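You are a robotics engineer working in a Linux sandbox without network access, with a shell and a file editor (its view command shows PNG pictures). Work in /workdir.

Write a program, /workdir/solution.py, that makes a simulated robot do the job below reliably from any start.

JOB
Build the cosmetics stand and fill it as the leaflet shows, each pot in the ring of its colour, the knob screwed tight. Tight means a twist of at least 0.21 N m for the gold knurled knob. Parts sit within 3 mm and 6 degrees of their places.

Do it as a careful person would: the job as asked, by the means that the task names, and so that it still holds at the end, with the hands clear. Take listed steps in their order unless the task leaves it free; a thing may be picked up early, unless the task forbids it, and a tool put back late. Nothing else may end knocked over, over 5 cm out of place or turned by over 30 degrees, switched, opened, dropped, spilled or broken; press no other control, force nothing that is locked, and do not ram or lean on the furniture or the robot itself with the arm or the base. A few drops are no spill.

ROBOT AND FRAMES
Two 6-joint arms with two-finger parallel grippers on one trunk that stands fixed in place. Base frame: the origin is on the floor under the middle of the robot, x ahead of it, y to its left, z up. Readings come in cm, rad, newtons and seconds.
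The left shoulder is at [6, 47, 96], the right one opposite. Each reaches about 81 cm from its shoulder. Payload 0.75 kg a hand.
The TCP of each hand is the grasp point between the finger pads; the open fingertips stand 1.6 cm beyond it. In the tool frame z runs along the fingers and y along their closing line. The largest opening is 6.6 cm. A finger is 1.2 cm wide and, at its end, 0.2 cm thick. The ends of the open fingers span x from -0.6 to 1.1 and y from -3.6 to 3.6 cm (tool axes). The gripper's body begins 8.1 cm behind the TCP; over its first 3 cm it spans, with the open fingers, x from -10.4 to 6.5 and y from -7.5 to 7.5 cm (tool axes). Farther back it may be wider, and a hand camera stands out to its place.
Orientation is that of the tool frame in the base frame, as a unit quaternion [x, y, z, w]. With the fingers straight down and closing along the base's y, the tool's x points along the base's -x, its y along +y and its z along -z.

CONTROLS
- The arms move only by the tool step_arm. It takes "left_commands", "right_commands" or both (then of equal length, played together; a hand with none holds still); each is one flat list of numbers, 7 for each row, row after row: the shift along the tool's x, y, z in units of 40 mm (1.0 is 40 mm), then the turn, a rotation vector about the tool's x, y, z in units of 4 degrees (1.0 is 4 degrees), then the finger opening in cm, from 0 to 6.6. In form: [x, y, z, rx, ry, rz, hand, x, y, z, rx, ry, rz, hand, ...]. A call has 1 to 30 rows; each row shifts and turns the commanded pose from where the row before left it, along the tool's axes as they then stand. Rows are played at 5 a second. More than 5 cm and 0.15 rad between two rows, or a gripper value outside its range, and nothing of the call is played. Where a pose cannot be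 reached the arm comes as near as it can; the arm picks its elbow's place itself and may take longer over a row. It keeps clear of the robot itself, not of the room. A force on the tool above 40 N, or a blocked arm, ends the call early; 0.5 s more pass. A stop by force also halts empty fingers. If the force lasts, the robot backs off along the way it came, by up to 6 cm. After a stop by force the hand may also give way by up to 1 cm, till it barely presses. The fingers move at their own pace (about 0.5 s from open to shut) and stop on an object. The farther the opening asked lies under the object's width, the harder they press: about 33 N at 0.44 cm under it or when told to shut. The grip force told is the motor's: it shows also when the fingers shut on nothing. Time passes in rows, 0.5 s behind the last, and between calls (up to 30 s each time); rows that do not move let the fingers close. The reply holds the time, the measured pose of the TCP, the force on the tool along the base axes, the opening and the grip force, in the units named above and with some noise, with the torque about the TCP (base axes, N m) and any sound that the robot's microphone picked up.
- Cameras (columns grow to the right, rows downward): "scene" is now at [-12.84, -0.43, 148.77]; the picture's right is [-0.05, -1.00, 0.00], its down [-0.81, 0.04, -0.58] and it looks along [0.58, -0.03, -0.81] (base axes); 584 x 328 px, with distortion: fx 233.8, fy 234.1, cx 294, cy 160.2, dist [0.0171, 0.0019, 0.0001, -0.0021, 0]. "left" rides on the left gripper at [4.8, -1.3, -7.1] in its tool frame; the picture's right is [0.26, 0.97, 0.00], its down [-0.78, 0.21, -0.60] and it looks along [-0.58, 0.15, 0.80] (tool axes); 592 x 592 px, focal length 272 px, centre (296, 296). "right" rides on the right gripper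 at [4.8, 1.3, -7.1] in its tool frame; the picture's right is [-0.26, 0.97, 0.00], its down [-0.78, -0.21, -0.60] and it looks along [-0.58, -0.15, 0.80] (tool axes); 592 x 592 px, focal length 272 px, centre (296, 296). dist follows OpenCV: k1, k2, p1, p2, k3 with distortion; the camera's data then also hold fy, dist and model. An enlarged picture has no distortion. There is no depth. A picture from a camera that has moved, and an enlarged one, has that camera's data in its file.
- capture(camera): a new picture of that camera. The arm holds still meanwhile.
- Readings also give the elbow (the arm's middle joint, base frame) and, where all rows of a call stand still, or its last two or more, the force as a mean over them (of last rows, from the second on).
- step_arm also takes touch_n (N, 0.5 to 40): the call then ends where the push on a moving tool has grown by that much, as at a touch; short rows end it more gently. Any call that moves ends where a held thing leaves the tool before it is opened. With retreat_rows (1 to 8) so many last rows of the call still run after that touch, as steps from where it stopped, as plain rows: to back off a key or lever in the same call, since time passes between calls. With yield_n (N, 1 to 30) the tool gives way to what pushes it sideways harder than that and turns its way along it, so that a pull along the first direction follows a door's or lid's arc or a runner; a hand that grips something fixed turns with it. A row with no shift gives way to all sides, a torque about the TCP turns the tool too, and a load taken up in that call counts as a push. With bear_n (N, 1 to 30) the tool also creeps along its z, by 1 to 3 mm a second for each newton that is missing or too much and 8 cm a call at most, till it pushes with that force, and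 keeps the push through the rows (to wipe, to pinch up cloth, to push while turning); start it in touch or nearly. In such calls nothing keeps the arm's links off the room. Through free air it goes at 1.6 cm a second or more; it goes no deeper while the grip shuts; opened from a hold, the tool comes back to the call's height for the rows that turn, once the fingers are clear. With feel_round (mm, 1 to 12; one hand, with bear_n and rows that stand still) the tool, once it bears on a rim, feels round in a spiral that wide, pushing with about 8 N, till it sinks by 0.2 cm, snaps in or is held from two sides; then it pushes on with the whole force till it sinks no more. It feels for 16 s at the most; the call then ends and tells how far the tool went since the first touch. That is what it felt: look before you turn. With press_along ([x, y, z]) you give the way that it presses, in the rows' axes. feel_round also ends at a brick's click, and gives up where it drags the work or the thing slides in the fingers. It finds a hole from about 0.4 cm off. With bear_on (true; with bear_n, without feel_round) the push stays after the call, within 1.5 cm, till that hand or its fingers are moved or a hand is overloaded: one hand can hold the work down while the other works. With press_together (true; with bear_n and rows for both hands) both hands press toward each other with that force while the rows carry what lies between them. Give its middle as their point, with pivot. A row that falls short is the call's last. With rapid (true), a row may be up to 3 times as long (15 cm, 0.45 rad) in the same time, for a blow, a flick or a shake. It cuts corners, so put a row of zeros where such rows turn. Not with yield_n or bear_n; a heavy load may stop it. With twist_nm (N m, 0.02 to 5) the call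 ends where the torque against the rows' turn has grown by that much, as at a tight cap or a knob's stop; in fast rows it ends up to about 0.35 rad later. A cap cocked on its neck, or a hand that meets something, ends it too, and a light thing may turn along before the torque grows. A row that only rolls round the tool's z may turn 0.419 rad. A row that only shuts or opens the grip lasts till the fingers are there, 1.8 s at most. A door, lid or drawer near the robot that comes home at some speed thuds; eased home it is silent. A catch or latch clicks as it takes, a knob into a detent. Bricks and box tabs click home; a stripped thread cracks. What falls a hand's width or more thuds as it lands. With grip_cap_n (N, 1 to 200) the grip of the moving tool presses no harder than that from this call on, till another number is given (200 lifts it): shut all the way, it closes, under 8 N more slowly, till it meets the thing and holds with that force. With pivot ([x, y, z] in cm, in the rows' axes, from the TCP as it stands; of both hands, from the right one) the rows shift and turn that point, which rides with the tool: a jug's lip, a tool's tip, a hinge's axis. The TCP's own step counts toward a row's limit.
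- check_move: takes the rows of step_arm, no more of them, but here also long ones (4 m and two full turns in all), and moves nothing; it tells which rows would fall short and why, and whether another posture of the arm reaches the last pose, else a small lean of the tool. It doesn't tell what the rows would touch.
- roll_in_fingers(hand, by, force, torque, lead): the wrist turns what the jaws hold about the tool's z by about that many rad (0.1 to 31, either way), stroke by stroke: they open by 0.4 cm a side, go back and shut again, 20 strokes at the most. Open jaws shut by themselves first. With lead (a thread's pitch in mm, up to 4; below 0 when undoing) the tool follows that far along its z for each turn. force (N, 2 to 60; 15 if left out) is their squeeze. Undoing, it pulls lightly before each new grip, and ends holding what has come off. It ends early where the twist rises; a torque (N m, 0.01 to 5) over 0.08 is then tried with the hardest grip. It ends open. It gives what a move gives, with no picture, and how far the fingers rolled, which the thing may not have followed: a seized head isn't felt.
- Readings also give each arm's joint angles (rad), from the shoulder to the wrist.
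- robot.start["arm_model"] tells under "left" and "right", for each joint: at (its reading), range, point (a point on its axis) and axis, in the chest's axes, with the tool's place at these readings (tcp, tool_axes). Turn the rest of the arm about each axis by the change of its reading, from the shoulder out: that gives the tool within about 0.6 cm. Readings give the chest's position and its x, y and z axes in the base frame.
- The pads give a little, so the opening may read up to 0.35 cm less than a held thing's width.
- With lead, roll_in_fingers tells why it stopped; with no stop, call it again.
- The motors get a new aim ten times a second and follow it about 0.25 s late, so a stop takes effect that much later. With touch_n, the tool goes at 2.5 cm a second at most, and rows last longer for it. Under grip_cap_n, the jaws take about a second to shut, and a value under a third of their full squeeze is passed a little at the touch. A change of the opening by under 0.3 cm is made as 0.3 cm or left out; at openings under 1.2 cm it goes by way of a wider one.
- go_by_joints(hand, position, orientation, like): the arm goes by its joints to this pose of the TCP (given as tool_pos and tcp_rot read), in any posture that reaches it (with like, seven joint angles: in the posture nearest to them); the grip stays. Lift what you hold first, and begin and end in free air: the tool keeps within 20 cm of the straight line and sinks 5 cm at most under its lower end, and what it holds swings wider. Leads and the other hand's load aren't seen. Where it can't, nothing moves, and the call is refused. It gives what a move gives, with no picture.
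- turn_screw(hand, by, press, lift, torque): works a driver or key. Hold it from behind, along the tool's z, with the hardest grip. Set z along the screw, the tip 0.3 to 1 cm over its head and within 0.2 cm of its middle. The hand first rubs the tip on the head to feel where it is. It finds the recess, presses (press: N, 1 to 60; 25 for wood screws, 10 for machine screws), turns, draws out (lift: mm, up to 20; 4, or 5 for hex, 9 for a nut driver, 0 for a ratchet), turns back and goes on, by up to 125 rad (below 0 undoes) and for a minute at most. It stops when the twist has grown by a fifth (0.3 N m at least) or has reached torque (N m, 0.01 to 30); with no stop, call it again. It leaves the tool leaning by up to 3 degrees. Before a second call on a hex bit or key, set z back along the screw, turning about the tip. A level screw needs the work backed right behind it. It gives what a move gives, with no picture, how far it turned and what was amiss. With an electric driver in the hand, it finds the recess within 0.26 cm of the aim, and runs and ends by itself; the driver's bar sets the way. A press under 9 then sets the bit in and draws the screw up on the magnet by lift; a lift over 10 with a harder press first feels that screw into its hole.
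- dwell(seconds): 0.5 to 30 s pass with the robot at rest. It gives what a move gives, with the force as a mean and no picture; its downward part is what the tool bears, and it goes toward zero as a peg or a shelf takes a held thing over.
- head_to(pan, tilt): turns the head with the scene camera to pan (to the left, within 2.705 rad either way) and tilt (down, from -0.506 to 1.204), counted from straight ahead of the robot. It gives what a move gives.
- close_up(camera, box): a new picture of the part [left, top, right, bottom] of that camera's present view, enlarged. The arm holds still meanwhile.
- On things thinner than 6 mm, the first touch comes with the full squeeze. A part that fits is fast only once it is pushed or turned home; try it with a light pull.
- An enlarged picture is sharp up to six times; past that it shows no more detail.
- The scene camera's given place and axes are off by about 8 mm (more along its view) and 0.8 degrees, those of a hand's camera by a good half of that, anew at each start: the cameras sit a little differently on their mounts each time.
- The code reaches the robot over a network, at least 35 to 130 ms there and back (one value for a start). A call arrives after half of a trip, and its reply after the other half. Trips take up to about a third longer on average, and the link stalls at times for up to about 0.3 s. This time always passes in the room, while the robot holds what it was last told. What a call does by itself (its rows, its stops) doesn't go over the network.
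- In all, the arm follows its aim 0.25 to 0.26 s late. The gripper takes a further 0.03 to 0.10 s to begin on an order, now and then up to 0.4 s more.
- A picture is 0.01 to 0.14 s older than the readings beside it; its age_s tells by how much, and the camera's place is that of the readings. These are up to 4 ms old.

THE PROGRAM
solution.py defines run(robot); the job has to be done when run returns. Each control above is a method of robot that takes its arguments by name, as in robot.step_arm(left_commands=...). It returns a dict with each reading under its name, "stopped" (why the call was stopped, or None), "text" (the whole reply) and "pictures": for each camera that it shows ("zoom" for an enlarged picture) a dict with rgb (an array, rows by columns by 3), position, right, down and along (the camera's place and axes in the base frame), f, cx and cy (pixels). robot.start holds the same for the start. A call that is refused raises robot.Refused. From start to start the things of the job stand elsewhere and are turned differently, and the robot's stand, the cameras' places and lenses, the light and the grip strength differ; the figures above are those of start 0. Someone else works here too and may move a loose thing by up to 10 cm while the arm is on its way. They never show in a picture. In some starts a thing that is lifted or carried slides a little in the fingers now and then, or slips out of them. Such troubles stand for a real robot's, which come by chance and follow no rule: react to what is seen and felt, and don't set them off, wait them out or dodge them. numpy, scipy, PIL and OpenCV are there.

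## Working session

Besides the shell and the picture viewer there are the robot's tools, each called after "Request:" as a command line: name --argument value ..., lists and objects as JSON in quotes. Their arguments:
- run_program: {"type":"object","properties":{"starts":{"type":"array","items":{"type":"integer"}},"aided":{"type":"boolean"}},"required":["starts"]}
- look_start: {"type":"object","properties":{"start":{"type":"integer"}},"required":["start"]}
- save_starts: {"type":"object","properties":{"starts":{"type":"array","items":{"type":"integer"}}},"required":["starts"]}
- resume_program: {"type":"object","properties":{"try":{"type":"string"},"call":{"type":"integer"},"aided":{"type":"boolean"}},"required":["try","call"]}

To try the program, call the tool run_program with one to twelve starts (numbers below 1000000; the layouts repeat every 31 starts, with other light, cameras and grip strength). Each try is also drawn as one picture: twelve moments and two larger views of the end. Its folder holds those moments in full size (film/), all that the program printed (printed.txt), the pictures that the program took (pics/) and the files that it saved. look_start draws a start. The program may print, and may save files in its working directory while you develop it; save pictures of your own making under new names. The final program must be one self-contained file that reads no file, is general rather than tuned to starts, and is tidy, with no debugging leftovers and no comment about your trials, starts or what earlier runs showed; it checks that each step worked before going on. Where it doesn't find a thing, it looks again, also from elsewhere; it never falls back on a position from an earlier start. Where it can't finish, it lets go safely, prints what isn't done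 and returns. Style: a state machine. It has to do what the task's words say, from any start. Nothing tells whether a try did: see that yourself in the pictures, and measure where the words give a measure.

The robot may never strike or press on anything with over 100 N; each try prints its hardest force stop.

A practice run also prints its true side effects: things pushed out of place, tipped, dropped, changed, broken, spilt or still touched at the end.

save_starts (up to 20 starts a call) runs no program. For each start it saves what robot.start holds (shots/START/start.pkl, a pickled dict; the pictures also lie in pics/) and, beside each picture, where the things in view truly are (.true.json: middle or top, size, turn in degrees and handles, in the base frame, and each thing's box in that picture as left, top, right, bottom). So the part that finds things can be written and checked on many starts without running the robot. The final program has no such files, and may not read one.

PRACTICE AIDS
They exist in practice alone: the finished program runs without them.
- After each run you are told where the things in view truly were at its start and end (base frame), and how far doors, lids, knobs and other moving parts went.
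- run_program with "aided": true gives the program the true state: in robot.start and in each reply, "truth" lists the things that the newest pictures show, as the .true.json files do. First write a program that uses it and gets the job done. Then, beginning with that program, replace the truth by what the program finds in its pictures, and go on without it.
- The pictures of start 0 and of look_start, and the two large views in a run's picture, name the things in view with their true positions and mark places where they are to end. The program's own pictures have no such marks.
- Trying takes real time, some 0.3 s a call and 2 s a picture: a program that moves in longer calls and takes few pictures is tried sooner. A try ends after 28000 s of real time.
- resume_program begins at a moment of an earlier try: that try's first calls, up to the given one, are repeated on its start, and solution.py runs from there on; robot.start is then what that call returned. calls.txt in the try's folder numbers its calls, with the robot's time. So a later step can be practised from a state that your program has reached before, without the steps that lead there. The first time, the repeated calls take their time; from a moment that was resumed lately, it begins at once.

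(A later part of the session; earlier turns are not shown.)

```bash
cd /workdir; cat src/c_parts.py; cat src/f_world.py
```

```text
# ------------------------------------------------------------------ the parts
# A part's frame stands at the middle of its base, with z up its axis.

TABLE, MAT = 74.0, 75.0
MAT_HALF = np.array([15.45, 38.95])
RACKS = np.array([(8.6, y, 0) for y in (-15.0, -19.0, -23.0, -27.0)])
RAILS = np.array([-2.2, 16.0, 0.7])
RING_CIRCLE, SOCKET_CIRCLE = 5.7, 5.0
PLATE, SQUARE_TOP, POST_TOP = 0.99, 10.19, 20.58
DIVIDER_MIDDLE = 5.24
FINGERTIP = 1.6


def diagonal(k, radius):
    return rot_z((k + 0.5) * np.pi / 2)[:2, 0] * radius


def add_pan(s, inner, outer, plate, rim, under=0.0, bore=0.0):
    s.tube(bore, outer - under, 0, plate, outline=False)
    s.tube(inner, outer, under, rim)
    for r, z in ((outer, rim), (inner, rim), (inner, max(plate, 0.5)), (outer, under)):
        s.circle(r, z)


def add_ring(s, inner, outer, low, high, at=(0, 0), chamfer=0.1):
    s.tube(inner, outer, low, high - chamfer, at)
    s.tube(inner + chamfer, outer, low, high, at, outline=False)
    for r, z in ((outer, high), (outer, low), (inner, low), (inner + chamfer, high), (inner, high - chamfer)):
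        s.circle(r, z, at)


def add_square_hub(s, low, high):
    s.box((-1.3, -1.3, low), (1.3, 1.3, high))
    s.square(0.655, high)


def ring_points(k):
    """Points on top of one of the foot's coloured rings."""
    a = np.linspace(0, 2 * np.pi, 40)
    return np.c_[diagonal(k, RING_CIRCLE) + 2.27 * np.c_[np.cos(a), np.sin(a)], np.full(40, 1.59)]


def pan_shape():
    """What of the foot looks the same however it is turned."""
    s = Shape()
    add_pan(s, 9.2, 9.5, PLATE, 2.08, 0.28)
    return s


def foot_shape():
    s = pan_shape()
    for k in range(4):
        add_ring(s, 2.064, 2.4, PLATE, 1.59, diagonal(k, RING_CIRCLE))
        for side in (1, -1):
            s.box((8.32, side * 0.255, PLATE), (9.12, side * 0.54, 1.96), k, "top side")
    s.box((-0.478, -0.478, PLATE), (0.478, 0.478, SQUARE_TOP))
    s.tube(0, 0.426, SQUARE_TOP, 18.59)
    s.tube(0, 0.398, 18.59, POST_TOP - 0.13)
    s.tube(0, 0.3, 18.59, POST_TOP, outline=False)
    for r, z in ((0.426, 18.59), (0.398, POST_TOP - 0.13), (0.3, POST_TOP)):
        s.circle(r, z)
    s.paint("white", (2.0, PLATE), (9.0, PLATE))
    return s


def column_shape():
    s = Shape()
    add_square_hub(s, 0, 7.0)
    for k in range(4):
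        for side in (1, -1):
            s.box((1.3, side * 0.244, 0), (1.99, side * 0.549, 7.0), k)
    s.paint("white", (0.85, 7.0), (1.2, 7.0))
    return s


def pot_shape(colour):
    s = Shape()
    s.tube(0, 2.0, 0, 4.08)
    s.tube(0, 1.85, 0, 4.2, outline=False)
    for r, z in ((2.0, 0.05), (2.0, 1.0), (2.0, 2.32), (2.0, 2.87), (1.85, 4.2)):
        s.circle(r, z)
    s.paint(colour, (0.5, 4.2), (1.8, 4.2))
    s.paint(colour, (2.0, 2.5), (2.0, 4.0))
    return s


def divider_shape():
    s = Shape()
    s.box((-3.8, -0.2, 0), (3.8, 0.2, 6.0))
    s.paints.append(("pale", np.array(list(product(np.linspace(-3.3, 3.3, 7), (-0.2, 0.2), (3.5, 4.5, 5.5, 6.0))))))
    return s


def tray_shape():
    s = Shape()
    add_pan(s, 6.93, 7.2, 0.5, 1.0, 0.2, 0.6)
    for k in range(4):
        add_ring(s, 1.04, 1.345, 0.5, 2.1, diagonal(k, SOCKET_CIRCLE))
    add_square_hub(s, 0.5, 2.6)
    s.paint("white", (2.0, 0.5), (6.8, 0.5))
    return s


def lipstick_shape():
    s = Shape()
    s.tube(0, 1.0, 0, 7.1)
    s.tube(0, 0.89, 0, 7.2, outline=False)
    for r, z in ((1.0, 0), (1.0, 2.6), (0.89, 7.2)):
        s.circle(r, z)
    s.paint("gold", (1.0, 0.2), (1.0, 2.4))
    s.paint("red", (1.0, 2.8), (1.0, 7.1))
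    return s


def spacer_shape():
    s = Shape()
    add_ring(s, 0.47, 1.1, 0, 6.6)
    s.paint("gold", (1.1, 0.1), (1.1, 6.5))
    return s


def washer_shape():
    s = Shape()
    add_ring(s, 0.44, 1.2, 0, 0.4, chamfer=0.07)
    s.paint("white", (0.65, 0.4), (1.05, 0.4))
    return s


def dish_shape():
    s = Shape()
    add_pan(s, 5.045, 5.305, 0.39, 1.39, 0.48, 0.47)
    add_ring(s, 0.47, 1.3, 0.39, 1.59)
    s.paint("pink", (1.7, 0.6), (4.85, 0.6))
    return s


def knob_shape():
    s = Shape()
    s.tube(0, 1.0, 0, 1.0)
    s.tube(0, 1.5, 1.0, 2.2)
    s.tube(0, 1.1, 2.2, 2.6, outline=False)
    for r, z in ((1.0, 0), (1.5, 1.0), (1.5, 2.2), (1.1, 2.6)):
        s.circle(r, z)
    s.paint("gold", (1.5, 1.05), (1.5, 2.15))
    s.paint("gold", (1.45, 2.25), (0.9, 2.6))
    return s


def mat_shape():
    s = Shape()
    s.box((*-MAT_HALF, TABLE - MAT), (*MAT_HALF, 0), edges="top")
    return s


def racks_shape():
    """The dividers' racks, in the mat's frame."""
    s = Shape()
    for middle, y, _ in RACKS:
        for x in (middle - 2.65, middle + 2.65):
            for side in (1, -1):
                s.box((x - 0.55, y + side * 0.25, 0), (x + 0.55, y + side * 0.55, 1.5), edges="")
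    return s


def rails_shape():
    """The rails that bear the washer, in its frame."""
    s = Shape()
    for side in (1, -1):
        s.box((side * 0.55, -1.9, -RAILS[2]), (side * 0.85, 1.9, 0), edges="")
    return s


def block(a, b):
    s = Shape()
    s.box(a, b, edges="")
    return s


def room_shapes():
    """The table, the walls of its alcove and the room that the leaflet takes, in the mat's frame."""
    return [block((-22.5, -62, -9), (49, 62, TABLE - MAT)), block((-22.5, -75, -9), (60, -61.5, 150)),
            block((-60, 61.5, -9), (60, 75, 150)), block((21, -36, -1), (49, 24, 30))]


def platform_shape():
    """The robot's own platform, in the base frame."""
    return block((-30, -60, 70), (17.5, 60, 83))


@dataclass(eq=False)
class Grip:
    """A way to hold a part: the tool's pose in the part's frame, and the part's width there."""
    tool: np.ndarray
    width: float
    cost: float


def grips(width, height, bite, tilts, x=0.0, about=0.0, roll=0.0, cost=0.0):
    """Grips that cross the part's axis at a height, a bite behind the fingertips; the first tilt is the best."""
    return [Grip(shift(x, 0, height) @ spin(about * DEG) @ pose(rot_y(np.pi - t * DEG)) @ spin(roll * DEG)
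                 @ shift(z=bite - FINGERTIP), width, cost + 0.3 * k) for k, t in enumerate(tilts)]


@dataclass
class Guide:
    """What a part enters on its way down to its seat."""
    top: float            # its height over the foot's base
    x: float = 0.0        # where on its x axis the part enters it
    room: float = 0.0     # how far along that axis the part keeps from its seat meanwhile


@dataclass(eq=False)
class Kind:
    name: str
    shape: Shape
    folds: int            # turns about its axis that leave it the same; 0 for a round part
    colour: str
    patch: tuple          # the height and the radius of what has that colour
    level: float          # the height of its seat on the stand
    guides: list
    grips: list
    can_lie: bool = False
    drop: float = 0.0     # how far over its seat it is let go
    squeeze: float = 200  # the hardest grip, in N, that it is given
    play: tuple = (0.07, 0.07, 0.4)   # how near the hand has to bring it over a guide

    @property
    def radius(self):
        return float(self.shape.bounds[1, 0])

    @property
    def half_width(self):
        return float(self.shape.bounds[1, 1])

    @property
    def height(self):
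        return float(self.shape.bounds[1, 2])

    @property
    def middle(self):
        return UP * min(self.height / 2, self.patch[0])

    @property
    def turns(self):
        return TURNS[::len(TURNS) // (self.folds or len(TURNS))]

    @property
    def depth(self):
        """How far it goes down from the first guide to its seat."""
        return self.guides[0].top - self.level

    @cached_property
    def outline(self):
        """Some points all over it."""
        return self.shape.marks[::max(len(self.shape.marks) // 110, 1), :3]

    def turned_like(self, place, other):
        """A pose that is the same as place to this part, turned about its axis to be nearest to another."""
        turn = yaw_of(inverse(place) @ other)
        return place @ spin(turn - wrap(turn, 2 * np.pi / self.folds) if self.folds else turn)


TURNS = np.array([spin(a * DEG) for a in range(0, 360, 15)])
LYING = (55, 45, 62, -45, -55, 75, 90, -90, 110, -110, 125, -125)
ROUND_POST, SQUARE_POST = Guide(POST_TOP), Guide(SQUARE_TOP)
RING, SOCKET, GROOVE, LUGS = Guide(1.59), Guide(10.09), Guide(7.99, -3.5, 0.05), Guide(2.08, 3.5, -0.25)
FOOT = Kind("foot", foot_shape(), 4, "white", (1.0, 8.0), 0, [],
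            grips(0.8, 19.2, 1.3, (30, 15, 45, 0, 58)) + grips(0.8, 20.2, 0.5, (15, 0, 30, 45), cost=2))
PUSHES = [grip for about in (0, 25, -25, 50, -50)
          for grip in grips(0.0, 0.95, 0.0, (40, 50, 30, 60), x=-10.6, about=about, cost=abs(about) / 50)]
COLUMN = Kind("column", column_shape(), 4, "white", (7.0, 1.6), PLATE, [ROUND_POST, SQUARE_POST],
              grips(3.98, 5.5, 1.6, (57, 65, 73)) + grips(3.68, 5.5, 1.9, (57, 65, 73), about=45, cost=1.5)
              + grips(3.98, 5.5, 1.2, (30,) + LYING, cost=3), True)
POTS = [Kind(f"{colour} pot", pot_shape(colour), 0, colour, (3.8, 1.9), PLATE, [RING],
             grips(4.0, 3.2, 1.2, (30, 20, 42, 10, 52)) + grips(4.0, 2.7, 0.8, LYING, cost=2)
             + [grips(4.2, 2.1, 0.8, (90,), roll=roll, cost=6)[0] for roll in (90, -90)], True, squeeze=3.5)
        for colour in ("blue", "purple", "green", "yellow")]
DIVIDER = Kind("divider", divider_shape(), 2, "pink", (6.0, 1.0), PLATE, [GROOVE, LUGS],
               grips(0.4, 4.9, 1.4, (40, 50, 32, 60), x=-1.8) + grips(0.4, 5.1, 1.2, (40, 50, 60), x=-2.7, cost=2),
               play=(0.07, 0.025, 0.4))
TRAY = Kind("tray", tray_shape(), 4, "white", (0.5, 6.0), 7.99, [ROUND_POST, SQUARE_POST],
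            grips(2.6, 1.95, 0.9, (35, 42, 28, 50)))
LIPSTICK = Kind("lipstick", lipstick_shape(), 0, "red", (4.9, 1.6), 8.49, [SOCKET],
                grips(2.0, 5.8, 1.3, (35, 25, 45, 12, 55, 65)) + grips(2.0, 5.2, 0.45, LYING, cost=2), True, squeeze=12)
SPACER = Kind("spacer", spacer_shape(), 0, "gold", (3.3, 1.8), 10.59, [ROUND_POST],
              grips(2.2, 5.5, 1.3, (35, 45, 25, 55, 65, 75)) + grips(2.2, 5.0, 0.5, LYING, cost=2), True)
DISH = Kind("dish", dish_shape(), 0, "pink", (0.6, 4.8), 17.19, [ROUND_POST],
            grips(2.6, 1.4, 0.45, (28, 20, 36, 45, 52)))
WASHER = Kind("washer", washer_shape(), 0, "white", (0.4, 1.1), 18.79, [ROUND_POST],
              grips(2.4, 0.2, 0.3, (20, 10, 30, 40)), drop=0.7)
KNOB = Kind("knob", knob_shape(), 0, "gold", (1.8, 1.4), 19.19, [ROUND_POST],
            grips(3.0, 1.6, 0.9, (0,)) + grips(3.0, 1.6, 0.7, (30, 42, 52), cost=1), drop=0.8)
LEAFLET = [[COLUMN], POTS, [DIVIDER] * 4, [TRAY], [LIPSTICK] * 4, [SPACER], [DISH], [WASHER], [KNOB]]


# ------------------------------------------------------------------ what stands where

MAT_COLOUR = np.array([0.367, 0.51, 0.467], np.float32)
COLOURS = {  # hue (degrees), saturation and brightness, in light that gives the mat its colour
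    "white": ((-60, 300), (0.0, 0.13), 0.72),
    "pink": ((-30, 12), (0.09, 0.42), 0.35),
    "pale": ((-60, 50), (0.0, 0.42), 0.25),
    "red": ((-25, 16), (0.42, 1.0), 0.12),
    "gold": ((26, 100), (0.42, 1.0), 0.12),
    "yellow": ((36, 66), (0.40, 1.0), 0.2),
    "green": ((122, 160), (0.40, 1.0), 0.12),
    "blue": ((192, 236), (0.36, 1.0), 0.12),
    "purple": ((240, 295), (0.24, 1.0), 0.12),
}


def level_grid(xs, ys, z):
    return np.stack(np.broadcast_arrays(xs[:, None], ys[None], z), -1).astype(float)


@dataclass(eq=False)
class Thing:
    kind: Kind
    pose: np.ndarray = None     # None while it is not known
    seat: np.ndarray = None     # its pose in the foot's frame, once it is on the stand
    failures: Counter = field(default_factory=Counter)    # how often each grip has not worked


class World:
    """The room, the stand and the loose parts, as far as they have been seen."""

    MAT_SHAPE, RACKS_SHAPE, RAILS_SHAPE = mat_shape(), racks_shape(), rails_shape()
    ROOM, PLATFORM = room_shapes(), platform_shape()
    LAYER = block((-26, -62, -9), (49, 62, 7.5))      # the room in which loose parts may stand

    def __init__(self):
        self.mat = None
        self.foot = Thing(FOOT)
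        self.steps = [[Thing(kind) for kind in step] for step in LEAFLET]
        self.parts = sum(self.steps, [])
        self.rings = {}
        self.mirages = []     # kinds and poses that the scene camera has shown, and a closer look has not

    def with_foot_at(self, place):
        world = copy(self)
        world.foot = Thing(FOOT, place)
        return world

    def due(self):
        """The parts that the leaflet's first unfinished step still needs."""
        return next(filter(None, ([t for t in step if t.seat is None] for step in self.steps)), [])

    def seated(self, kind):
        return [t.seat for t in self.parts if t.kind is kind and t.seat is not None]

    def seats(self, kind):
        """The free seats for a part of this kind, in the foot's frame."""
        if kind in POTS:
            seats = [shift(*diagonal(self.rings[kind.colour], RING_CIRCLE), kind.level)]
        elif kind is LIPSTICK:
            seats = [shift(*apply(self.seated(TRAY)[0], (*diagonal(k, SOCKET_CIRCLE), 0))[:2], kind.level) for k in range(4)]
        elif kind is DIVIDER:
            seats = []
            for turn in FOOT.turns:
                groove, lugs = apply(self.seated(COLUMN)[0] @ turn, (1.65, 0, 7)), apply(turn, (8.7, 0, 0))
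                way = unit((lugs - groove) * (1, 1, 0))
                seats.append(pose(rot_z(bearing(way)), lugs - way * (8.7 - DIVIDER_MIDDLE) + UP * kind.level))
        else:
            seats = [shift(z=kind.level)]
        return [s for s in seats if all(norm((s - taken)[:3, 3]) > 1 for taken in self.seated(kind))]

    @property
    def loose(self):
        return [t for t in self.parts if t.seat is None]

    @property
    def strays(self):
        """The loose parts that have come to rest on the stand."""
        return [t for t in self.loose if t.pose is not None and norm((t.pose - self.foot.pose)[:2, 3]) < FOOT.radius - 1]

    @property
    def load(self):
        return len(self.parts) - len(self.loose)

    @property
    def is_light(self):
        """Whether the stand is still light enough for a shoulder to lift, if it is not too far out."""
        return self.load <= 3

    def stand(self):
        """The foot and all that sits on it, in the foot's frame."""
        return [(FOOT.shape, np.eye(4))] + [(t.kind.shape, t.seat) for t in self.parts if t.seat is not None]

    def bodies(self, thing):
        """The shapes that move with a thing, in its frame."""
        return self.stand() if thing is self.foot else [(thing.kind.shape, np.eye(4))]

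    def paints(self, thing):
        """Colours, and the points of a thing that have them, in its frame."""
        rings = [(colour, ring_points(k)) for colour, k in self.rings.items() if thing is self.foot]
        return rings + [(colour, apply(m, points)) for shape, m in self.bodies(thing) for colour, points in shape.paints]

    def things(self, without=()):
        """Shapes and poses of the stand and the loose parts."""
        found = [(t.kind.shape, t.pose) for t in self.loose if t.pose is not None and t not in without]
        if self.foot.pose is not None and self.foot not in without:
            found += [(shape, self.foot.pose @ seat) for shape, seat in self.stand()]
        return found

    def fixtures(self):
        """The racks and the rails; these lie squarely under the washer while it is on them."""
        rails = self.mat @ shift(*RAILS)
        for thing in self.loose:
            if thing.kind is WASHER and thing.pose is not None and apart(rails, thing.pose)[0] < 0.8:
                rails = pose(rails[:3, :3], thing.pose[:3, 3])
        return [(self.RACKS_SHAPE, self.mat), (self.RAILS_SHAPE, rails)]

    def screens(self, without=()):
        """What may hide a thing in a picture."""
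        return self.things(without) + self.fixtures() + [(self.PLATFORM, np.eye(4))]

    def solids(self, without=()):
        return self.screens(without) + [(shape, self.mat) for shape in (self.MAT_SHAPE, *self.ROOM)]

    def clutter(self, *without):
        """Points all over the loose parts, the racks and the rails."""
        corners = [apply(place, list(product(*box.T))) for shape, place in self.fixtures() for box in shape.boxes]
        return np.concatenate(corners + [apply(t.pose, t.kind.outline) for t in self.loose
                                         if t.pose is not None and t not in without])

    @staticmethod
    def clearance(balls, solids):
        """The least gap between some balls and some solids, counted up to 3 cm."""
        least, middle = 3.0, balls[:, :3].mean(0)
        size = (np.linalg.norm(balls[:, :3] - middle, axis=1) + balls[:, 3]).max()
        for shape, place in solids:
            back = inverse(place)
            if box_distance(apply(back, middle)[None], shape.bounds[None])[0, 0] < size + least:
                least = min(least, (shape.distance(apply(back, balls[:, :3]), balls[:, 3] + least) - balls[:, 3]).min())
        return least

    def off_mat(self, point):
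        """How far a point lies outside the mat (below 0 inside), and the way out."""
        local = apply(inverse(self.mat), point)[:2]
        over = np.abs(local) - MAT_HALF
        way = over.clip(0) if over.max() > 0 else (over == over.max()) * 1.0
        return norm(over.clip(0)) + min(over.max(), 0), self.mat[:3, :2] @ unit(way * np.sign(local))

    def rests(self, kind, view, pixel, lying):
        """Poses in which a part could rest with its coloured patch at this pixel."""
        patch = UP * kind.patch[0]

        def seen_at(rot, base):
            return pose(rot, view.ground(pixel, base + (rot @ patch)[2]) - rot @ patch)

        if lying:
            off = self.off_mat(view.ground(pixel, MAT + kind.radius))[0]
            return [seen_at(rot_z(a) @ rot_y(np.pi / 2), z + kind.radius)
                    for z, fits in ((MAT, off < 2), (TABLE, off > -1)) if fits for a in np.arange(12) * np.pi / 6]
        off, way = self.off_mat(seen_at(np.eye(3), MAT)[:3, 3])
        levels = [(np.eye(3), z) for z, fits in ((MAT, off < 2), (TABLE, off > kind.radius - 3)) if fits]
        if kind.radius > 1.4 and -2 < off < kind.radius + 1:
            lean = np.arcsin(min((MAT - TABLE) / (kind.radius + max(off, 0)), 0.34))
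            levels.append((rot_of(np.cross(UP, way) * lean), TABLE + kind.radius * np.sin(lean)))
        yaws = yaw_of(self.mat) + np.arange(0, 360 / (kind.folds or 360), 30) * DEG
        return [seen_at(rot @ rot_z(a), z) for rot, z in levels for a in yaws]

    def holders(self, kind):
        """The poses in which racks and rails hold parts of this kind."""
        return [self.mat @ shift(*at) for at in {DIVIDER: RACKS, WASHER: [RAILS]}.get(kind, [])]

    def unsteady(self, kind, place):
        """How far a standing part is from a pose in which mat or table would bear it."""
        if lean_of(place) > 5 * DEG:
            return 0.0
        off = self.off_mat(place[:3, 3])[0]
        return max(0.0, off if place[2, 3] > (MAT + TABLE) / 2 else kind.radius - off)

    def crowded(self, kind, place):
        """Whether a part at this place would stand in a thing that is known."""
        core = apply(place, [UP * kind.height * share for share in (0.15, 0.5, 0.85)])
        for other in self.loose:
            if other.pose is not None:
                gap = norm(apply(other.pose, UP * other.kind.height / 2) - core[1])
                if gap < max(0.7 * (kind.half_width + other.kind.half_width), 1.5):
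                    return True
        return any(shape.distance(apply(inverse(m), core), 2).min() < max(min(kind.half_width, 2) - 0.7, -0.1)
                   for shape, m in self.things())


def find_mat(view):
    """The mat's pose as this view shows it, or None."""
    xs, ys = np.arange(10, 90, 0.5), np.arange(-70, 70, 0.5)
    red, green, _ = np.moveaxis(view.sample(view.tone, level_grid(xs, ys, MAT)), 2, 0)
    greenness = cv2.blur((green - red) / (green + red + 40), (MAT_HALF[::-1] * 4).astype(int).tolist())
    row, column = np.unravel_index(greenness.argmax(), greenness.shape)
    fit = Fitter([view], [(World.MAT_SHAPE, np.eye(4))]).find(shift(xs[row], ys[column], MAT), spread(1.5, 0.8, 0.8, 2))
    return fit.pose if fit.match > 0.35 else None


class Finder:
    """Looks for parts in one view: by their colour first, then by their edges."""

    CELL = 0.25
    SURE, CERTAIN = 0.66, 0.76

    def __init__(self, world, view, screens=(), mirages=()):
        self.world, self.view, self.screens, self.mirages = world, view, list(screens), mirages
        smooth = cv2.GaussianBlur(view.rgb, (0, 0), 1.0).astype(np.float32)
        on_mat = view.sample(smooth, apply(world.mat, level_grid(np.arange(-14, 15), np.arange(-38, 39), 0)))
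        on_mat = on_mat[on_mat.min(2) > 0]
        mat = np.median(on_mat, 0) if len(on_mat) else MAT_COLOUR * 200
        gain = MAT_COLOUR / mat
        self.hsv = cv2.cvtColor(np.minimum(smooth * gain, 255 * gain.min()), cv2.COLOR_RGB2HSV)
        self.hsv[..., 0] = (self.hsv[..., 0] + 60) % 360 - 60
        self.masks = {}

    def mask(self, colour):
        if colour not in self.masks:
            hue, saturation, brightness = COLOURS[colour]
            inside = cv2.inRange(self.hsv, (hue[0], saturation[0], brightness), (hue[1], saturation[1], 99))
            self.masks[colour] = cv2.dilate(inside, None).astype(np.float32) / 255
        return self.masks[colour]

    def blobs(self, kind):
        """Pixels at which the part's colour shows in about the right size, the likeliest first."""
        height, radius = kind.patch
        grid = level_grid(np.arange(-26, 24, self.CELL), np.arange(-60, 60, self.CELL), height)
        points = apply(self.world.mat, grid)
        top = self.view.sample(self.mask(kind.colour), points)
        taken = np.zeros(self.hsv.shape[:2], np.uint8)
        for shape, place in self.world.things():
            pixels, depth = self.view.project(apply(place, shape.marks[shape.marks[:, 2] < 8, :3]))
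            if depth.min() > 1:
                cv2.fillConvexPoly(taken, cv2.convexHull(pixels.astype(np.int32)), 1)
        size = 0.55 * radius / self.CELL
        score = cv2.GaussianBlur(top, (0, 0), size) - cv2.GaussianBlur(top, (0, 0), 2 * size)
        on_leaflet = (grid[..., 0] + height > 19) & (np.abs(grid[..., 1] + 6) < 30)
        score[on_leaflet | (self.view.sample(taken, points) > 0)] *= 0.25
        for _ in range(24):
            row, column = np.unravel_index(score.argmax(), score.shape)
            if score[row, column] < 0.02:
                return
            cv2.circle(score, (int(column), int(row)), int((radius + 0.8) / self.CELL), 0, -1)
            yield self.view.project(points[row, column])[0]

    def coloured(self, thing, place, reach=0.0):
        """The share of the part's painted faces that show their colours, at the best pose within reach; and that pose."""
        moves = np.arange(-reach, reach + 0.01, self.CELL)
        moves = level_grid(moves, moves, 0).reshape(-1, 3)
        colours, points = zip(*self.world.paints(thing))
        colours, points = np.repeat(colours, [len(p) for p in points]), apply(place, np.concatenate(points))
        facing = ~hidden(points, self.view.eye, [(shape, place @ m) for shape, m in self.world.bodies(thing)], Shape.SKIN)
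        shown = facing & ~hidden(points, self.view.eye, self.world.screens([thing]) + self.screens, 0)
        score = np.zeros(len(moves))
        for colour in set(colours[shown]):
            score += self.view.sample(self.mask(colour), points[shown & (colours == colour)] + moves[:, None]).sum(1)
        score = score / max(shown.sum(), 0.6 * facing.sum(), 1) - 0.01 * np.linalg.norm(moves, axis=1)
        return score.max(), shift(*moves[score.argmax()]) @ place

    def fitter(self, thing):
        return Fitter([self.view], self.world.bodies(thing), self.world.screens([thing]) + self.screens, thing.kind.middle)

    def ring_colours(self):
        """For each colour, the number of the foot's ring that has it."""
        rings = apply(self.world.foot.pose, [ring_points(k) for k in range(4)])
        shares = {pot.colour: self.view.sample(self.mask(pot.colour), rings).mean(1) for pot in POTS}
        order = max(permutations(range(4)), key=lambda ks: sum(share[k] for share, k in zip(shares.values(), ks)))
        return dict(zip(shares, order))

    def guesses(self, thing, lying):
        """Poses worth a closer look, the likeliest first."""
        kind, found = thing.kind, []
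        for rank, pixel in enumerate(self.blobs(kind)):
            for place in self.world.rests(kind, self.view, pixel, lying):
                if not self.world.crowded(kind, place):
                    share, place = self.coloured(thing, place, 1.5)
                    if share > 0.4:
                        found.append((0.03 * rank - share, place))
            if len(found) > 30:
                break
        held = [place for place in self.world.holders(kind) if not self.world.crowded(kind, place)]
        return held + [place for _, place in sorted(found, key=lambda f: f[0])[:18]]

    def confirm(self, thing, least):
        """The pose of a part that was known, or None if the view shows that it has gone."""
        fit = self.fitter(thing).find(thing.pose, spread(0.3, 0.05, 0.5, 2), 1)
        if fit.count < 15:
            return thing.pose
        if fit.match * min(1.0, 0.3 + self.coloured(thing, fit.pose)[0]) < 0.9 * least:
            return None
        return thing.pose if apart(thing.pose, fit.pose)[0] < 0.7 else fit.pose

    def stand(self, least):
        """The stand's pose: the known one if the view agrees with it, else the best one round about, or None."""
        foot, known, fitter = self.world.foot, self.world.foot.pose, self.fitter(self.world.foot)
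        fit = fitter.find(known, spread(0.6, 0.2, 0.3, 5))
        if fit.match < self.SURE:
            pan = Fitter([self.view], [(pan_shape(), np.eye(4))], fitter.others)
            spot = best_of(pan.find(shift(x, y) @ known, spread(1.2, 0.2, 0.3, 0), 1)
                           for x, y in product(range(-12, 13, 3), repeat=2))
            fit = best_of([fit] + [fitter.find(place @ turn, spread(0.6, 0.2, 0.3, 6), 1)
                                   for place in (known, spot.pose) for turn in TURNS[:6]])
        if fit.match < least:
            return None
        places = FOOT.turned_like(fit.pose, known) @ FOOT.turns
        place = places[np.argmax([self.coloured(foot, place)[0] for place in places] + np.array([0.03, 0, 0, 0]))]
        distance, angle = apart(known, place)
        return known if distance < 0.9 and angle < 5 * DEG else upright(place, MAT)

    def is_mirage(self, kind, place):
        return any(other is kind and norm((place - seen)[:3, 3]) < 1.2 and place[:3, 2] @ seen[:3, 2] > 0.9
                   for other, seen in self.mirages)

    def find(self, thing, least):
        """The pose of a part that is missing, if some place matches it by at least this much."""
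        kind, fitter, best, found = thing.kind, self.fitter(thing), least, None
        for lying in (False, True)[:1 + kind.can_lie]:
            if best > self.SURE:
                break
            for guess in self.guesses(thing, lying):
                slack = 3.0 if lean_of(guess) > 0.05 else 0.4
                fit = fitter.find(guess, spread(0.4 + 0.1 * kind.radius, 0.08 * slack, slack,
                                                12 if kind.folds or lying else 0), 2)
                score = fit.match * min(1.0, 0.1 + self.coloured(thing, fit.pose)[0])
                score -= 0.2 * min(self.world.unsteady(kind, fit.pose), 1.0) + 0.05 * lying
                self.log.append((kind.name, lying, round(score, 2), round(fit.match, 2), fit.pose))
                if score > best and not self.world.crowded(kind, fit.pose) and not self.is_mirage(kind, fit.pose):
                    best, found = score, fit.pose
                if best > self.CERTAIN:
                    break
        return found

    log = []
```

```bash
cd /workdir; sed -n 275,410p src/h_plan.py; sed -n 1,25p src/e_arm.py; cat dev/hooks.py; cat dev/tr.sh dev/sg.sh
```

```text
    # ---- setting a part down elsewhere

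    def rests(self, thing, may_lie):
        """Free poses on the mat or before it, well within an arm's reach: upright, or lying with the top not toward that arm."""
        world, kind = self.world, thing.kind
        size = max(kind.radius, kind.height / 2 * may_lie)
        edge = MAT_HALF - max(kind.radius, kind.height / 2) - 1
        grid = level_grid(np.linspace(-edge[0], edge[0], 9), np.linspace(-edge[1], edge[1], 25), 0)
        if size < 2.2:
            grid = np.r_[grid, grid[:1] * (0, 1, 0) + (-MAT_HALF[0] - 3.3, 0, TABLE - MAT)]
        spots = apply(world.mat, grid.reshape(-1, 3))
        room = np.linalg.norm((spots[:, None] - world.clutter(thing))[..., :2], axis=2).min(1)
        room = np.minimum(room, world.PLATFORM.distance(spots) - 3)
        room = np.minimum(room, np.linalg.norm(spots - world.foot.pose[:3, 3], axis=1) - FOOT.radius) - size
        far, upright, lying = self.distances(spots), [], []
        for arm, distance in zip(self.arms, far):
            for cost in (np.abs(distance - 48), np.maximum(distance + 12, far.max(0)), np.abs(distance - 38)):
                cost = np.where(room > 2.5, cost - 2 * room.clip(max=7), np.inf)
                for _ in range(2):
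                    k = cost.argmin()
                    if cost[k] < np.inf:
                        upright += [pose(rot_z(a), spots[k]) for a in ([0, 0.5, 1.0] if kind.folds else [0])]
                        for a in bearing(spots[k] - arm.base[:3, 3]) + np.array([0, 1.3, -1.3]):
                            rot = rot_z(a) @ rot_y(np.pi / 2)
                            lying.append(pose(rot, spots[k] + UP * kind.radius - rot @ UP * kind.height / 2))
                    cost[np.linalg.norm(spots - spots[k], axis=1) < 6] = np.inf
        return upright + (lying if may_lie and kind.can_lie else [])

    def aside(self, thing, helps, may_lie=True):
        """A move of a thing to a place on the mat from which it helps, as judged by a planner that sees it there."""
        start = thing.pose
        for rest in self.rests(thing, may_lie and lean_of(thing.pose) > 1):
            move = self.move(thing, lambda arm, grip: self.visit(arm, thing, grip, rest, self.LIFT), False)
            if move:
                thing.pose = rest
                helped = helps(Planner(self.world, self.arms))
                thing.pose = start
                if helped:
                    return move
        return None

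    def stand_up(self, thing):
        return self.aside(thing, lambda then: then.can_pick(thing), False)

    def from_hand(self, move, grip, may_seat):
        """A new goal for a part that is held in this grip: a seat if it may have one, or else a place on the mat."""
        world, thing, arm = self.world, move.thing, move.pick.arm
        seats = world.seats(thing.kind) if may_seat and thing in world.due() else []
        options = [(put, True) for put in [cheapest(self.put(arm, thing, grip, seat) for seat in seats)]]
        rests = chain([] if thing.kind.can_lie else [move.pick.place], self.rests(thing, True), [move.pick.place])
        for put, onto_stand in chain(options, ((self.visit(arm, thing, grip, r, self.LIFT), False) for r in rests)):
            if put and self.route(arm, arm.joints, arm.posture(put.above), grip.width, thing, inverse(grip.tool)):
                return Move(thing, move.pick, put, onto_stand)
        return None

    # ---- what to do next

    def can_pick(self, thing):
        return any(self.pick(arm, thing, grip) for grip, arm in product(thing.kind.grips, self.arms))

    def can_put(self, thing):
        return any(self.put(arm, thing, grip, seat)
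                   for seat, grip, arm in product(self.world.seats(thing.kind), thing.kind.grips[:4], self.arms))

    def merit(self, things):
        return sum(1 - 0.08 * move.cost for move in self.onto_stand(things))

    def next_moves(self, things):
        """Moves that bring one of the things nearer to its seat, the better ones first; None for those that fail."""
        if self.world.is_light:
            yield from self.forward(things)
        yield from sorted(self.onto_stand(things), key=lambda move: move.cost)
        free, spots = [thing for thing in things if self.can_pick(thing)], self.stand_spots()
        standing = [thing for thing in free if lean_of(thing.pose) < 1]
        turns = np.arange(-150, 181, 30) * DEG if things[0].kind.folds or things[0].kind in (*POTS, LIPSTICK) else [0]
        if standing:
            yield self.other_stand(lambda then: then.merit(standing), spots, turns)
        for thing in free:
            if thing not in standing:
                yield self.stand_up(thing)
                yield self.aside(thing, lambda then: then.onto_stand([thing]) or then.stand_up(thing))
            if self.can_put(thing):
                yield self.aside(thing, lambda then: then.onto_stand([thing]))
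            else:
                yield self.other_stand(lambda then: then.can_put(thing), spots, turns)
        for thing in things:
            others = [t for t in self.world.loose if t is not thing and t.pose is not None]
            for other in sorted(others, key=lambda t: apart(t.pose, thing.pose)[0])[:3]:
                yield self.aside(other, lambda then: then.can_pick(thing) and thing not in free or then.onto_stand([thing]))
        yield self.other_stand(lambda then: sum(map(then.can_pick, things)) - len(free) + then.merit(things), self.side_spots())

    # ---- routes

    def route(self, arm, start, goal, opening, thing=None, hold=None):
        """Postures that take an arm, with a thing that it may hold, up from its place, over the parts and down again."""
        solids = self.solids(arm, thing)
        above = solids + [(World.LAYER, self.world.mat)]
        load = np.insert(apply(hold, thing.kind.outline), 3, 0.2, axis=1) if thing else ()

        def length(*postures):
            return np.linalg.norm(np.diff(postures, axis=0) * (60, 60, 40, 20, 25, 15), axis=1).sum()

        def gap(a, b, among):
            return self.gap(arm, np.linspace(a, b, int(length(a, b) / 2.5) + 2), opening, among, load)

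        def ways_up(q, shifts):
            tool, least, found = arm.tool(q), min(gap(q, q, solids) - 0.2, self.ROUTE_GAP), []
            for move in shifts:
                raised = shift(*rot_z(q[0]) @ move) @ tool
                p = arm.posture(raised)
                if (not any(move) or arm.reaches(raised)) and gap(p, p, above) > self.ROUTE_GAP:
                    found.append((p, cache(lambda p=p: gap(q, p, solids) > least)))
            return found

        for shifts in (((0, -3, -8), (0,), (0, 4, 8, 13, 19, 26)), ((0, -5, -14), (-8, 0, 8), (0, 7, 15))):
            ends = product(ways_up(start, product(*shifts)), ways_up(goal, product(*shifts)))
            routes = [([start, a, *via, b, goal], free_a, free_b)
                      for (a, free_a), (b, free_b) in ends for via in ([], [arm.park])]
            for postures, free_a, free_b in sorted(routes, key=lambda route: length(*route[0])):
                over = zip(postures[1:-2], postures[2:-1])
                if free_a() and free_b() and all(gap(a, b, above) > self.ROUTE_GAP for a, b in over):
                    return [b for a, b in zip(postures, postures[1:]) if length(a, b) > 0.1] or [goal]
        return None

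    def has_routes(self, move):
        """Whether the arm finds its ways to a move's start, and on from there."""
        pick, put, arm = move.pick, move.put, move.pick.arm
        near, lifted, gate = arm.posture(np.array([pick.near, pick.above, put.above]))
        return bool(self.route(arm, arm.park, near, pick.opening) and (
            move.thing is self.world.foot
            or self.route(arm, lifted, gate, pick.grip.width, move.thing, inverse(pick.grip.tool))))

    def next_move(self, things):
        return next((move for move in self.next_moves(things) if move and self.has_routes(move)), None)


# ------------------------------------------------------------------ arms

class Trouble(Exception):
    """A step did not work as planned."""


class Linkage:
    """Kinematics and bulk of one arm; joint angles are counted alike on both sides."""

    UPPER, CRANK, FORE, HAND = np.hypot(30, 6), np.arctan2(6, 30), 30.0, 19.97
    REACH = 59.0
    LOW = np.array([-2.0, -1.60, 0.15, -2.6, 0.25, -2.9])
    HIGH = np.array([2.0, 1.20, 2.80, 2.6, 2.05, 2.9])

    def __init__(self, hand, chest):
        self.hand, self.base = hand, shift(*np.add(chest, (6, 47 * hand, 0)))
        self.finger = np.array([(x, r + 0.05 * (FINGERTIP - z), z, r)
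                                for z in (1.45, 1.0, 0.4, -0.3, -1.1, -2.0, -3.0, -4.2, -5.5, -7.0)
                                for r in [np.interp(z, (-4, 1.6), (1.05, 0.13))]
                                for half in [np.interp(z, (-6, -5, 1.6), (2.0, 2.7, 0.6)) - r]
                                for x in np.linspace(-half, half, 4 if z > -2.5 else 3)])
        self.palm = np.array([(x, y, -9.3, 1.7) for x in (-1.2, 1.2) for y in np.linspace(-6.2, 6.2, 7)]
                             + [(-1.4, y, -12.0, 3.1) for y in (-1.5, 1.5)]


# ---- dev hooks: tracing, snapshots, resume
import pickle, os, time, sys
_T0=time.time()
class Proxy:
    def __init__(s,robot,n=0): s.r=robot; s.n=n; s.start=robot.start; s.Refused=robot.Refused; s.last=dict(robot.start); s.last.setdefault('time',-1)
    def __getattr__(s,k):
        def f(**a):
            s.n+=1; r=getattr(s.r,k)(**a); s.last=r if 'time' in r else s.last; return r
        return f
_KINDS=[FOOT]+[k for st in LEAFLET for k in st]
def _key(o):
    for i,k in enumerate(_KINDS):
        if o is k: return ('kind',i)
        if o is k.shape: return ('shape',i)
        if type(o) is Grip and o in PUSHES: return ('push',PUSHES.index(o))
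        if type(o) is Grip:
            for j,g in enumerate(k.grips):
                if o is g: return ('grip',i,j)
class _P(pickle.Pickler):
    def persistent_id(s,o):
        if type(o) is Proxy: return ('robot',)
        if type(o) in (Kind,Shape,Grip): return _key(o)
        if isinstance(o,type) and o.__module__==Job.__module__: return ('cls',o.__name__)
class _U(pickle.Unpickler):
    def persistent_load(s,p):
        if p[0]=='robot': return s.robot
        if p[0]=='cls': return globals()[p[1]]
        if p[0]=='push': return PUSHES[p[1]]
        k=_KINDS[p[1]]
        return k if p[0]=='kind' else k.shape if p[0]=='shape' else k.grips[min(p[2],len(k.grips)-1)]
_log=open('trace.txt','w') if os.getcwd().startswith('/workdir/runs') else None
def T(*a):
    if _log: print(*a,file=_log,flush=True)
def _r(x,n=2): return np.round(np.asarray(x,float),n).tolist()
def _desc(m):
    t=round(180-lean_of(m.pick.grip.tool)/DEG)
    if m.thing.kind is FOOT: return 'HAUL %s%d to (%.0f,%.0f) %+.0f'%(m.pick.arm.side[0],t,*m.put.place[:2,3],wrap(yaw_of(m.put.place)-yaw_of(m.pick.place))/DEG)
    return '%s%s %s%d cost %.1f from %s lean %d'%('' if m.onto_stand else 'ASIDE ',m.thing.kind.name,m.pick.arm.side[0],t,m.cost,_r(m.pick.place[:3,3],1),lean_of(m.pick.place)/DEG)
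_n=[0]
def _wrap_fit(name):
    orig=getattr(Job,name)
    def f(self,arm,views,*a,**k):
        th=a[0] if name=='sight' else self.world.foot; before=th.pose
        bodies=[(th.kind.shape,np.eye(4))] if name=='sight' else self.world.stand()
        others=(self.world.screens([th]) if name=='sight' else [(t.kind.shape,t.pose) for t in self.world.loose if t.pose is not None])+[arm.screen()]
        fit=None
        try:
            fit=orig(self,arm,views,*a,**k); return fit
        finally:
            _n[0]+=1; P=fit.pose if fit else before; st=step_between(before,P,apply(before,th.kind.middle))
            T('   fit%03d'%_n[0],th.kind.name,'m%.2f n%d'%(fit.match,fit.count) if fit else 'FAILED','moved',_r(st[:3]),_r(st[3:]/DEG,1),'doubt mm',_r(fit.doubt[:3]*10) if fit else '')
            os.makedirs('fits',exist_ok=True)
            with open('fits/%03d.pk'%_n[0],'wb') as o:
                _P(o).dump(dict(views=[(cv2.imencode('.png',v.rgb)[1],v.f,v.centre,v.pose,arm.pose) for v in views],name=th.kind.name,bodies=bodies,others=others[:-1] and [(s,p) for s,p in others if _key(s)],width=arm.width,side=arm.side,before=before,pose=P,match=fit and fit.match))
    setattr(Job,name,f)
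_wrap_fit('sight'); _wrap_fit('sight_stand')
_settle=Arm.settle
def settle(self,frame,target,play,*a,**k):
    n=self.robot.n; r=_settle(self,frame,target,play,*a,**k); m=inverse(target)@self.pose@frame
    T('   settle',r,'rounds',self.robot.n-n,'miss',_r(m[:3,3]),_r(vector_of(m[:3,:3])/DEG,1)); return r
Arm.settle=settle
_job=[None]
_glide=Arm.glide
def glide(self,*m,**k):
    a=self.pose; _glide(self,*m,**k); j=_job[0]; ex=''
    if j.hold is not None and j.move.onto_stand:
        d=inverse(j.goal())@j.held; ex='rel goal %s %s'%(_r(d[:3,3]),_r(vector_of(d[:3,:3])/DEG,1))
    T('   glide c%d'%self.robot.n,_r(sum(m)),'got',_r((self.pose-a)[:3,3]),'F',_r(self.robot.last[self.side+'_wrist_force'],0),'w',self.width,ex)
Arm.glide=glide
_steer=Arm.steer
def steer(self,t,**k):
    a=self.joints
    try: _steer(self,t,**k)
    finally: T('   steer c%d'%self.robot.n,'miss',_r((self.pose-t)[:3,3]),_r(vector_of((inverse(t)@self.pose)[:3,:3])/DEG,1),'dq',_r(self.joints-a,3),'F',_r(self.robot.last[self.side+'_wrist_force'],0))
Arm.steer=steer
_feel=Arm.feel
def feel(self,*a):
    try: _feel(self,*a)
    finally:
        j=_job[0]; d=inverse(j.goal())@j.held; t=self.robot.last['text']
        T('   feel c%d t%.0f'%(self.robot.n,self.robot.last['time']),'rel goal %s %s'%(_r(d[:3,3]),_r(vector_of(d[:3,:3])/DEG,1)),'F',_r(self.robot.last[self.side+'_wrist_force'],0),t.split('time:')[0].replace(chr(10),' ')[:400],'|',t.split(chr(10))[-1][:300])
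Arm.feel=feel
_roll=Arm.roll
def roll(self,a,*p,**k):
    r=_roll(self,a,*p,**k); j=_job[0]
    T('   roll c%d t%.0f'%(self.robot.n,self.robot.last['time']),_r(a),k,r,'q',_r(self.joints[5]),'twist',_r(self.twist),'F',_r(self.robot.last[self.side+'_wrist_force'],0),'h',_r(j.height()) if j.hold is not None else '',self.robot.last['stopped'] or '', *[v for k,v in self.robot.last.items() if 'sound' in k or 'hear' in k]); return r
Arm.roll=roll
_grip=Arm.grip
def grip(self,o,**k):
    a=self.pose; _grip(self,o,**k); T('   grip',o,'->',self.width,self.robot.last[self.side+'_grip_force'],'tool moved',_r((self.pose-a)[:3,3]))
Arm.grip=grip
def _wrap_state(st):
    name=st.name.lower(); orig=getattr(Job,name)
    def f(self):
        if self._depth: return orig(self)
        os.makedirs('snap',exist_ok=True)
        with open('snap/%04d_%s.pk'%(self.robot.n,st.name),'wb') as o:
            hw=self.head and self.head.whole
            if hw: hw._gaps=None; hw.tone=hw.slope=hw.facing=None
            _P(o).dump(dict(vars(self)))
        T('%s c%d t%.0f real%.0f'%(st.name,self.robot.n,self.robot.last['time'],time.time()-_T0),_desc(self.move) if name in('pick','haul','push') else '')
        if OPT.get('stop') and OPT['stop'](self,st): return None
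        self._depth=1
        try: return orig(self)
        except Trouble as e:
            T('  TROUBLE',e); raise
        finally: self._depth=0
    setattr(Job,name,f)
Job._depth=0
for _s in State: _wrap_state(_s)
OPT={}
if os.path.exists('/workdir/dev/opt.py'): exec(open('/workdir/dev/opt.py').read())
def run(robot):
    px=Proxy(robot)
    if robot.start.get('time',9)>0.5:
        f=OPT['resume']; px.n=int(os.path.basename(f)[:4]); u=_U(open(f,'rb')); u.robot=px; d=u.load()
        job=Job.__new__(Job); vars(job).update(dict(calibrated=True,failed=None,setbacks=0,guide=0,attempts=0)); vars(job).update(d); vars(job.world).setdefault('mirages',[]); job._depth=0; _job[0]=job
        for t in job.world.parts+[job.world.foot]: vars(t).setdefault('failures',Counter())
        T('resumed',f,'time',px.last['time'])
        for a in job.arms: a.take_readings(robot.start) if a.side+'_tool_pos' in robot.start else None
        if OPT.get('patch'): OPT['patch'](job)
        job.run(State[OPT.get('state') or os.path.basename(f)[5:-3]])
    else:
        job=_job[0]=Job(px); job.run()
    T('END c%d t%.0f real%.0f'%(px.n,px.last['time'],time.time()-_T0))
#!/bin/sh
# tr.sh RUN [pattern]: short trace
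f=$(ls -d /workdir/runs/$1*/trace.txt | head -1); grep -E "${2:-^PICK|^HAUL|^PUSH|TROUBLE|^END|^REPLAN|^SEARCH}" $f | cut -c1-170
#!/bin/sh
# sg.sh RUN from to : compact trace
/workdir/dev/seg.sh $1 $2 $3 400 | grep -v "^CHOOSE\|^SURVEY" | sed -E 's/^ +//; s/ moved//; s/glide //; s/-0\.0([] ])/0\1/g; s/([[ ])0\.0([] ])/\10\2/g; s/([[ -])0\./\1./g; s/\.0([] ])/\1/g; s/ w [0-9.]+//; s/ n[0-9]+//; s/rounds //; s/ miss//' | cut -c1-${4:-120}
```

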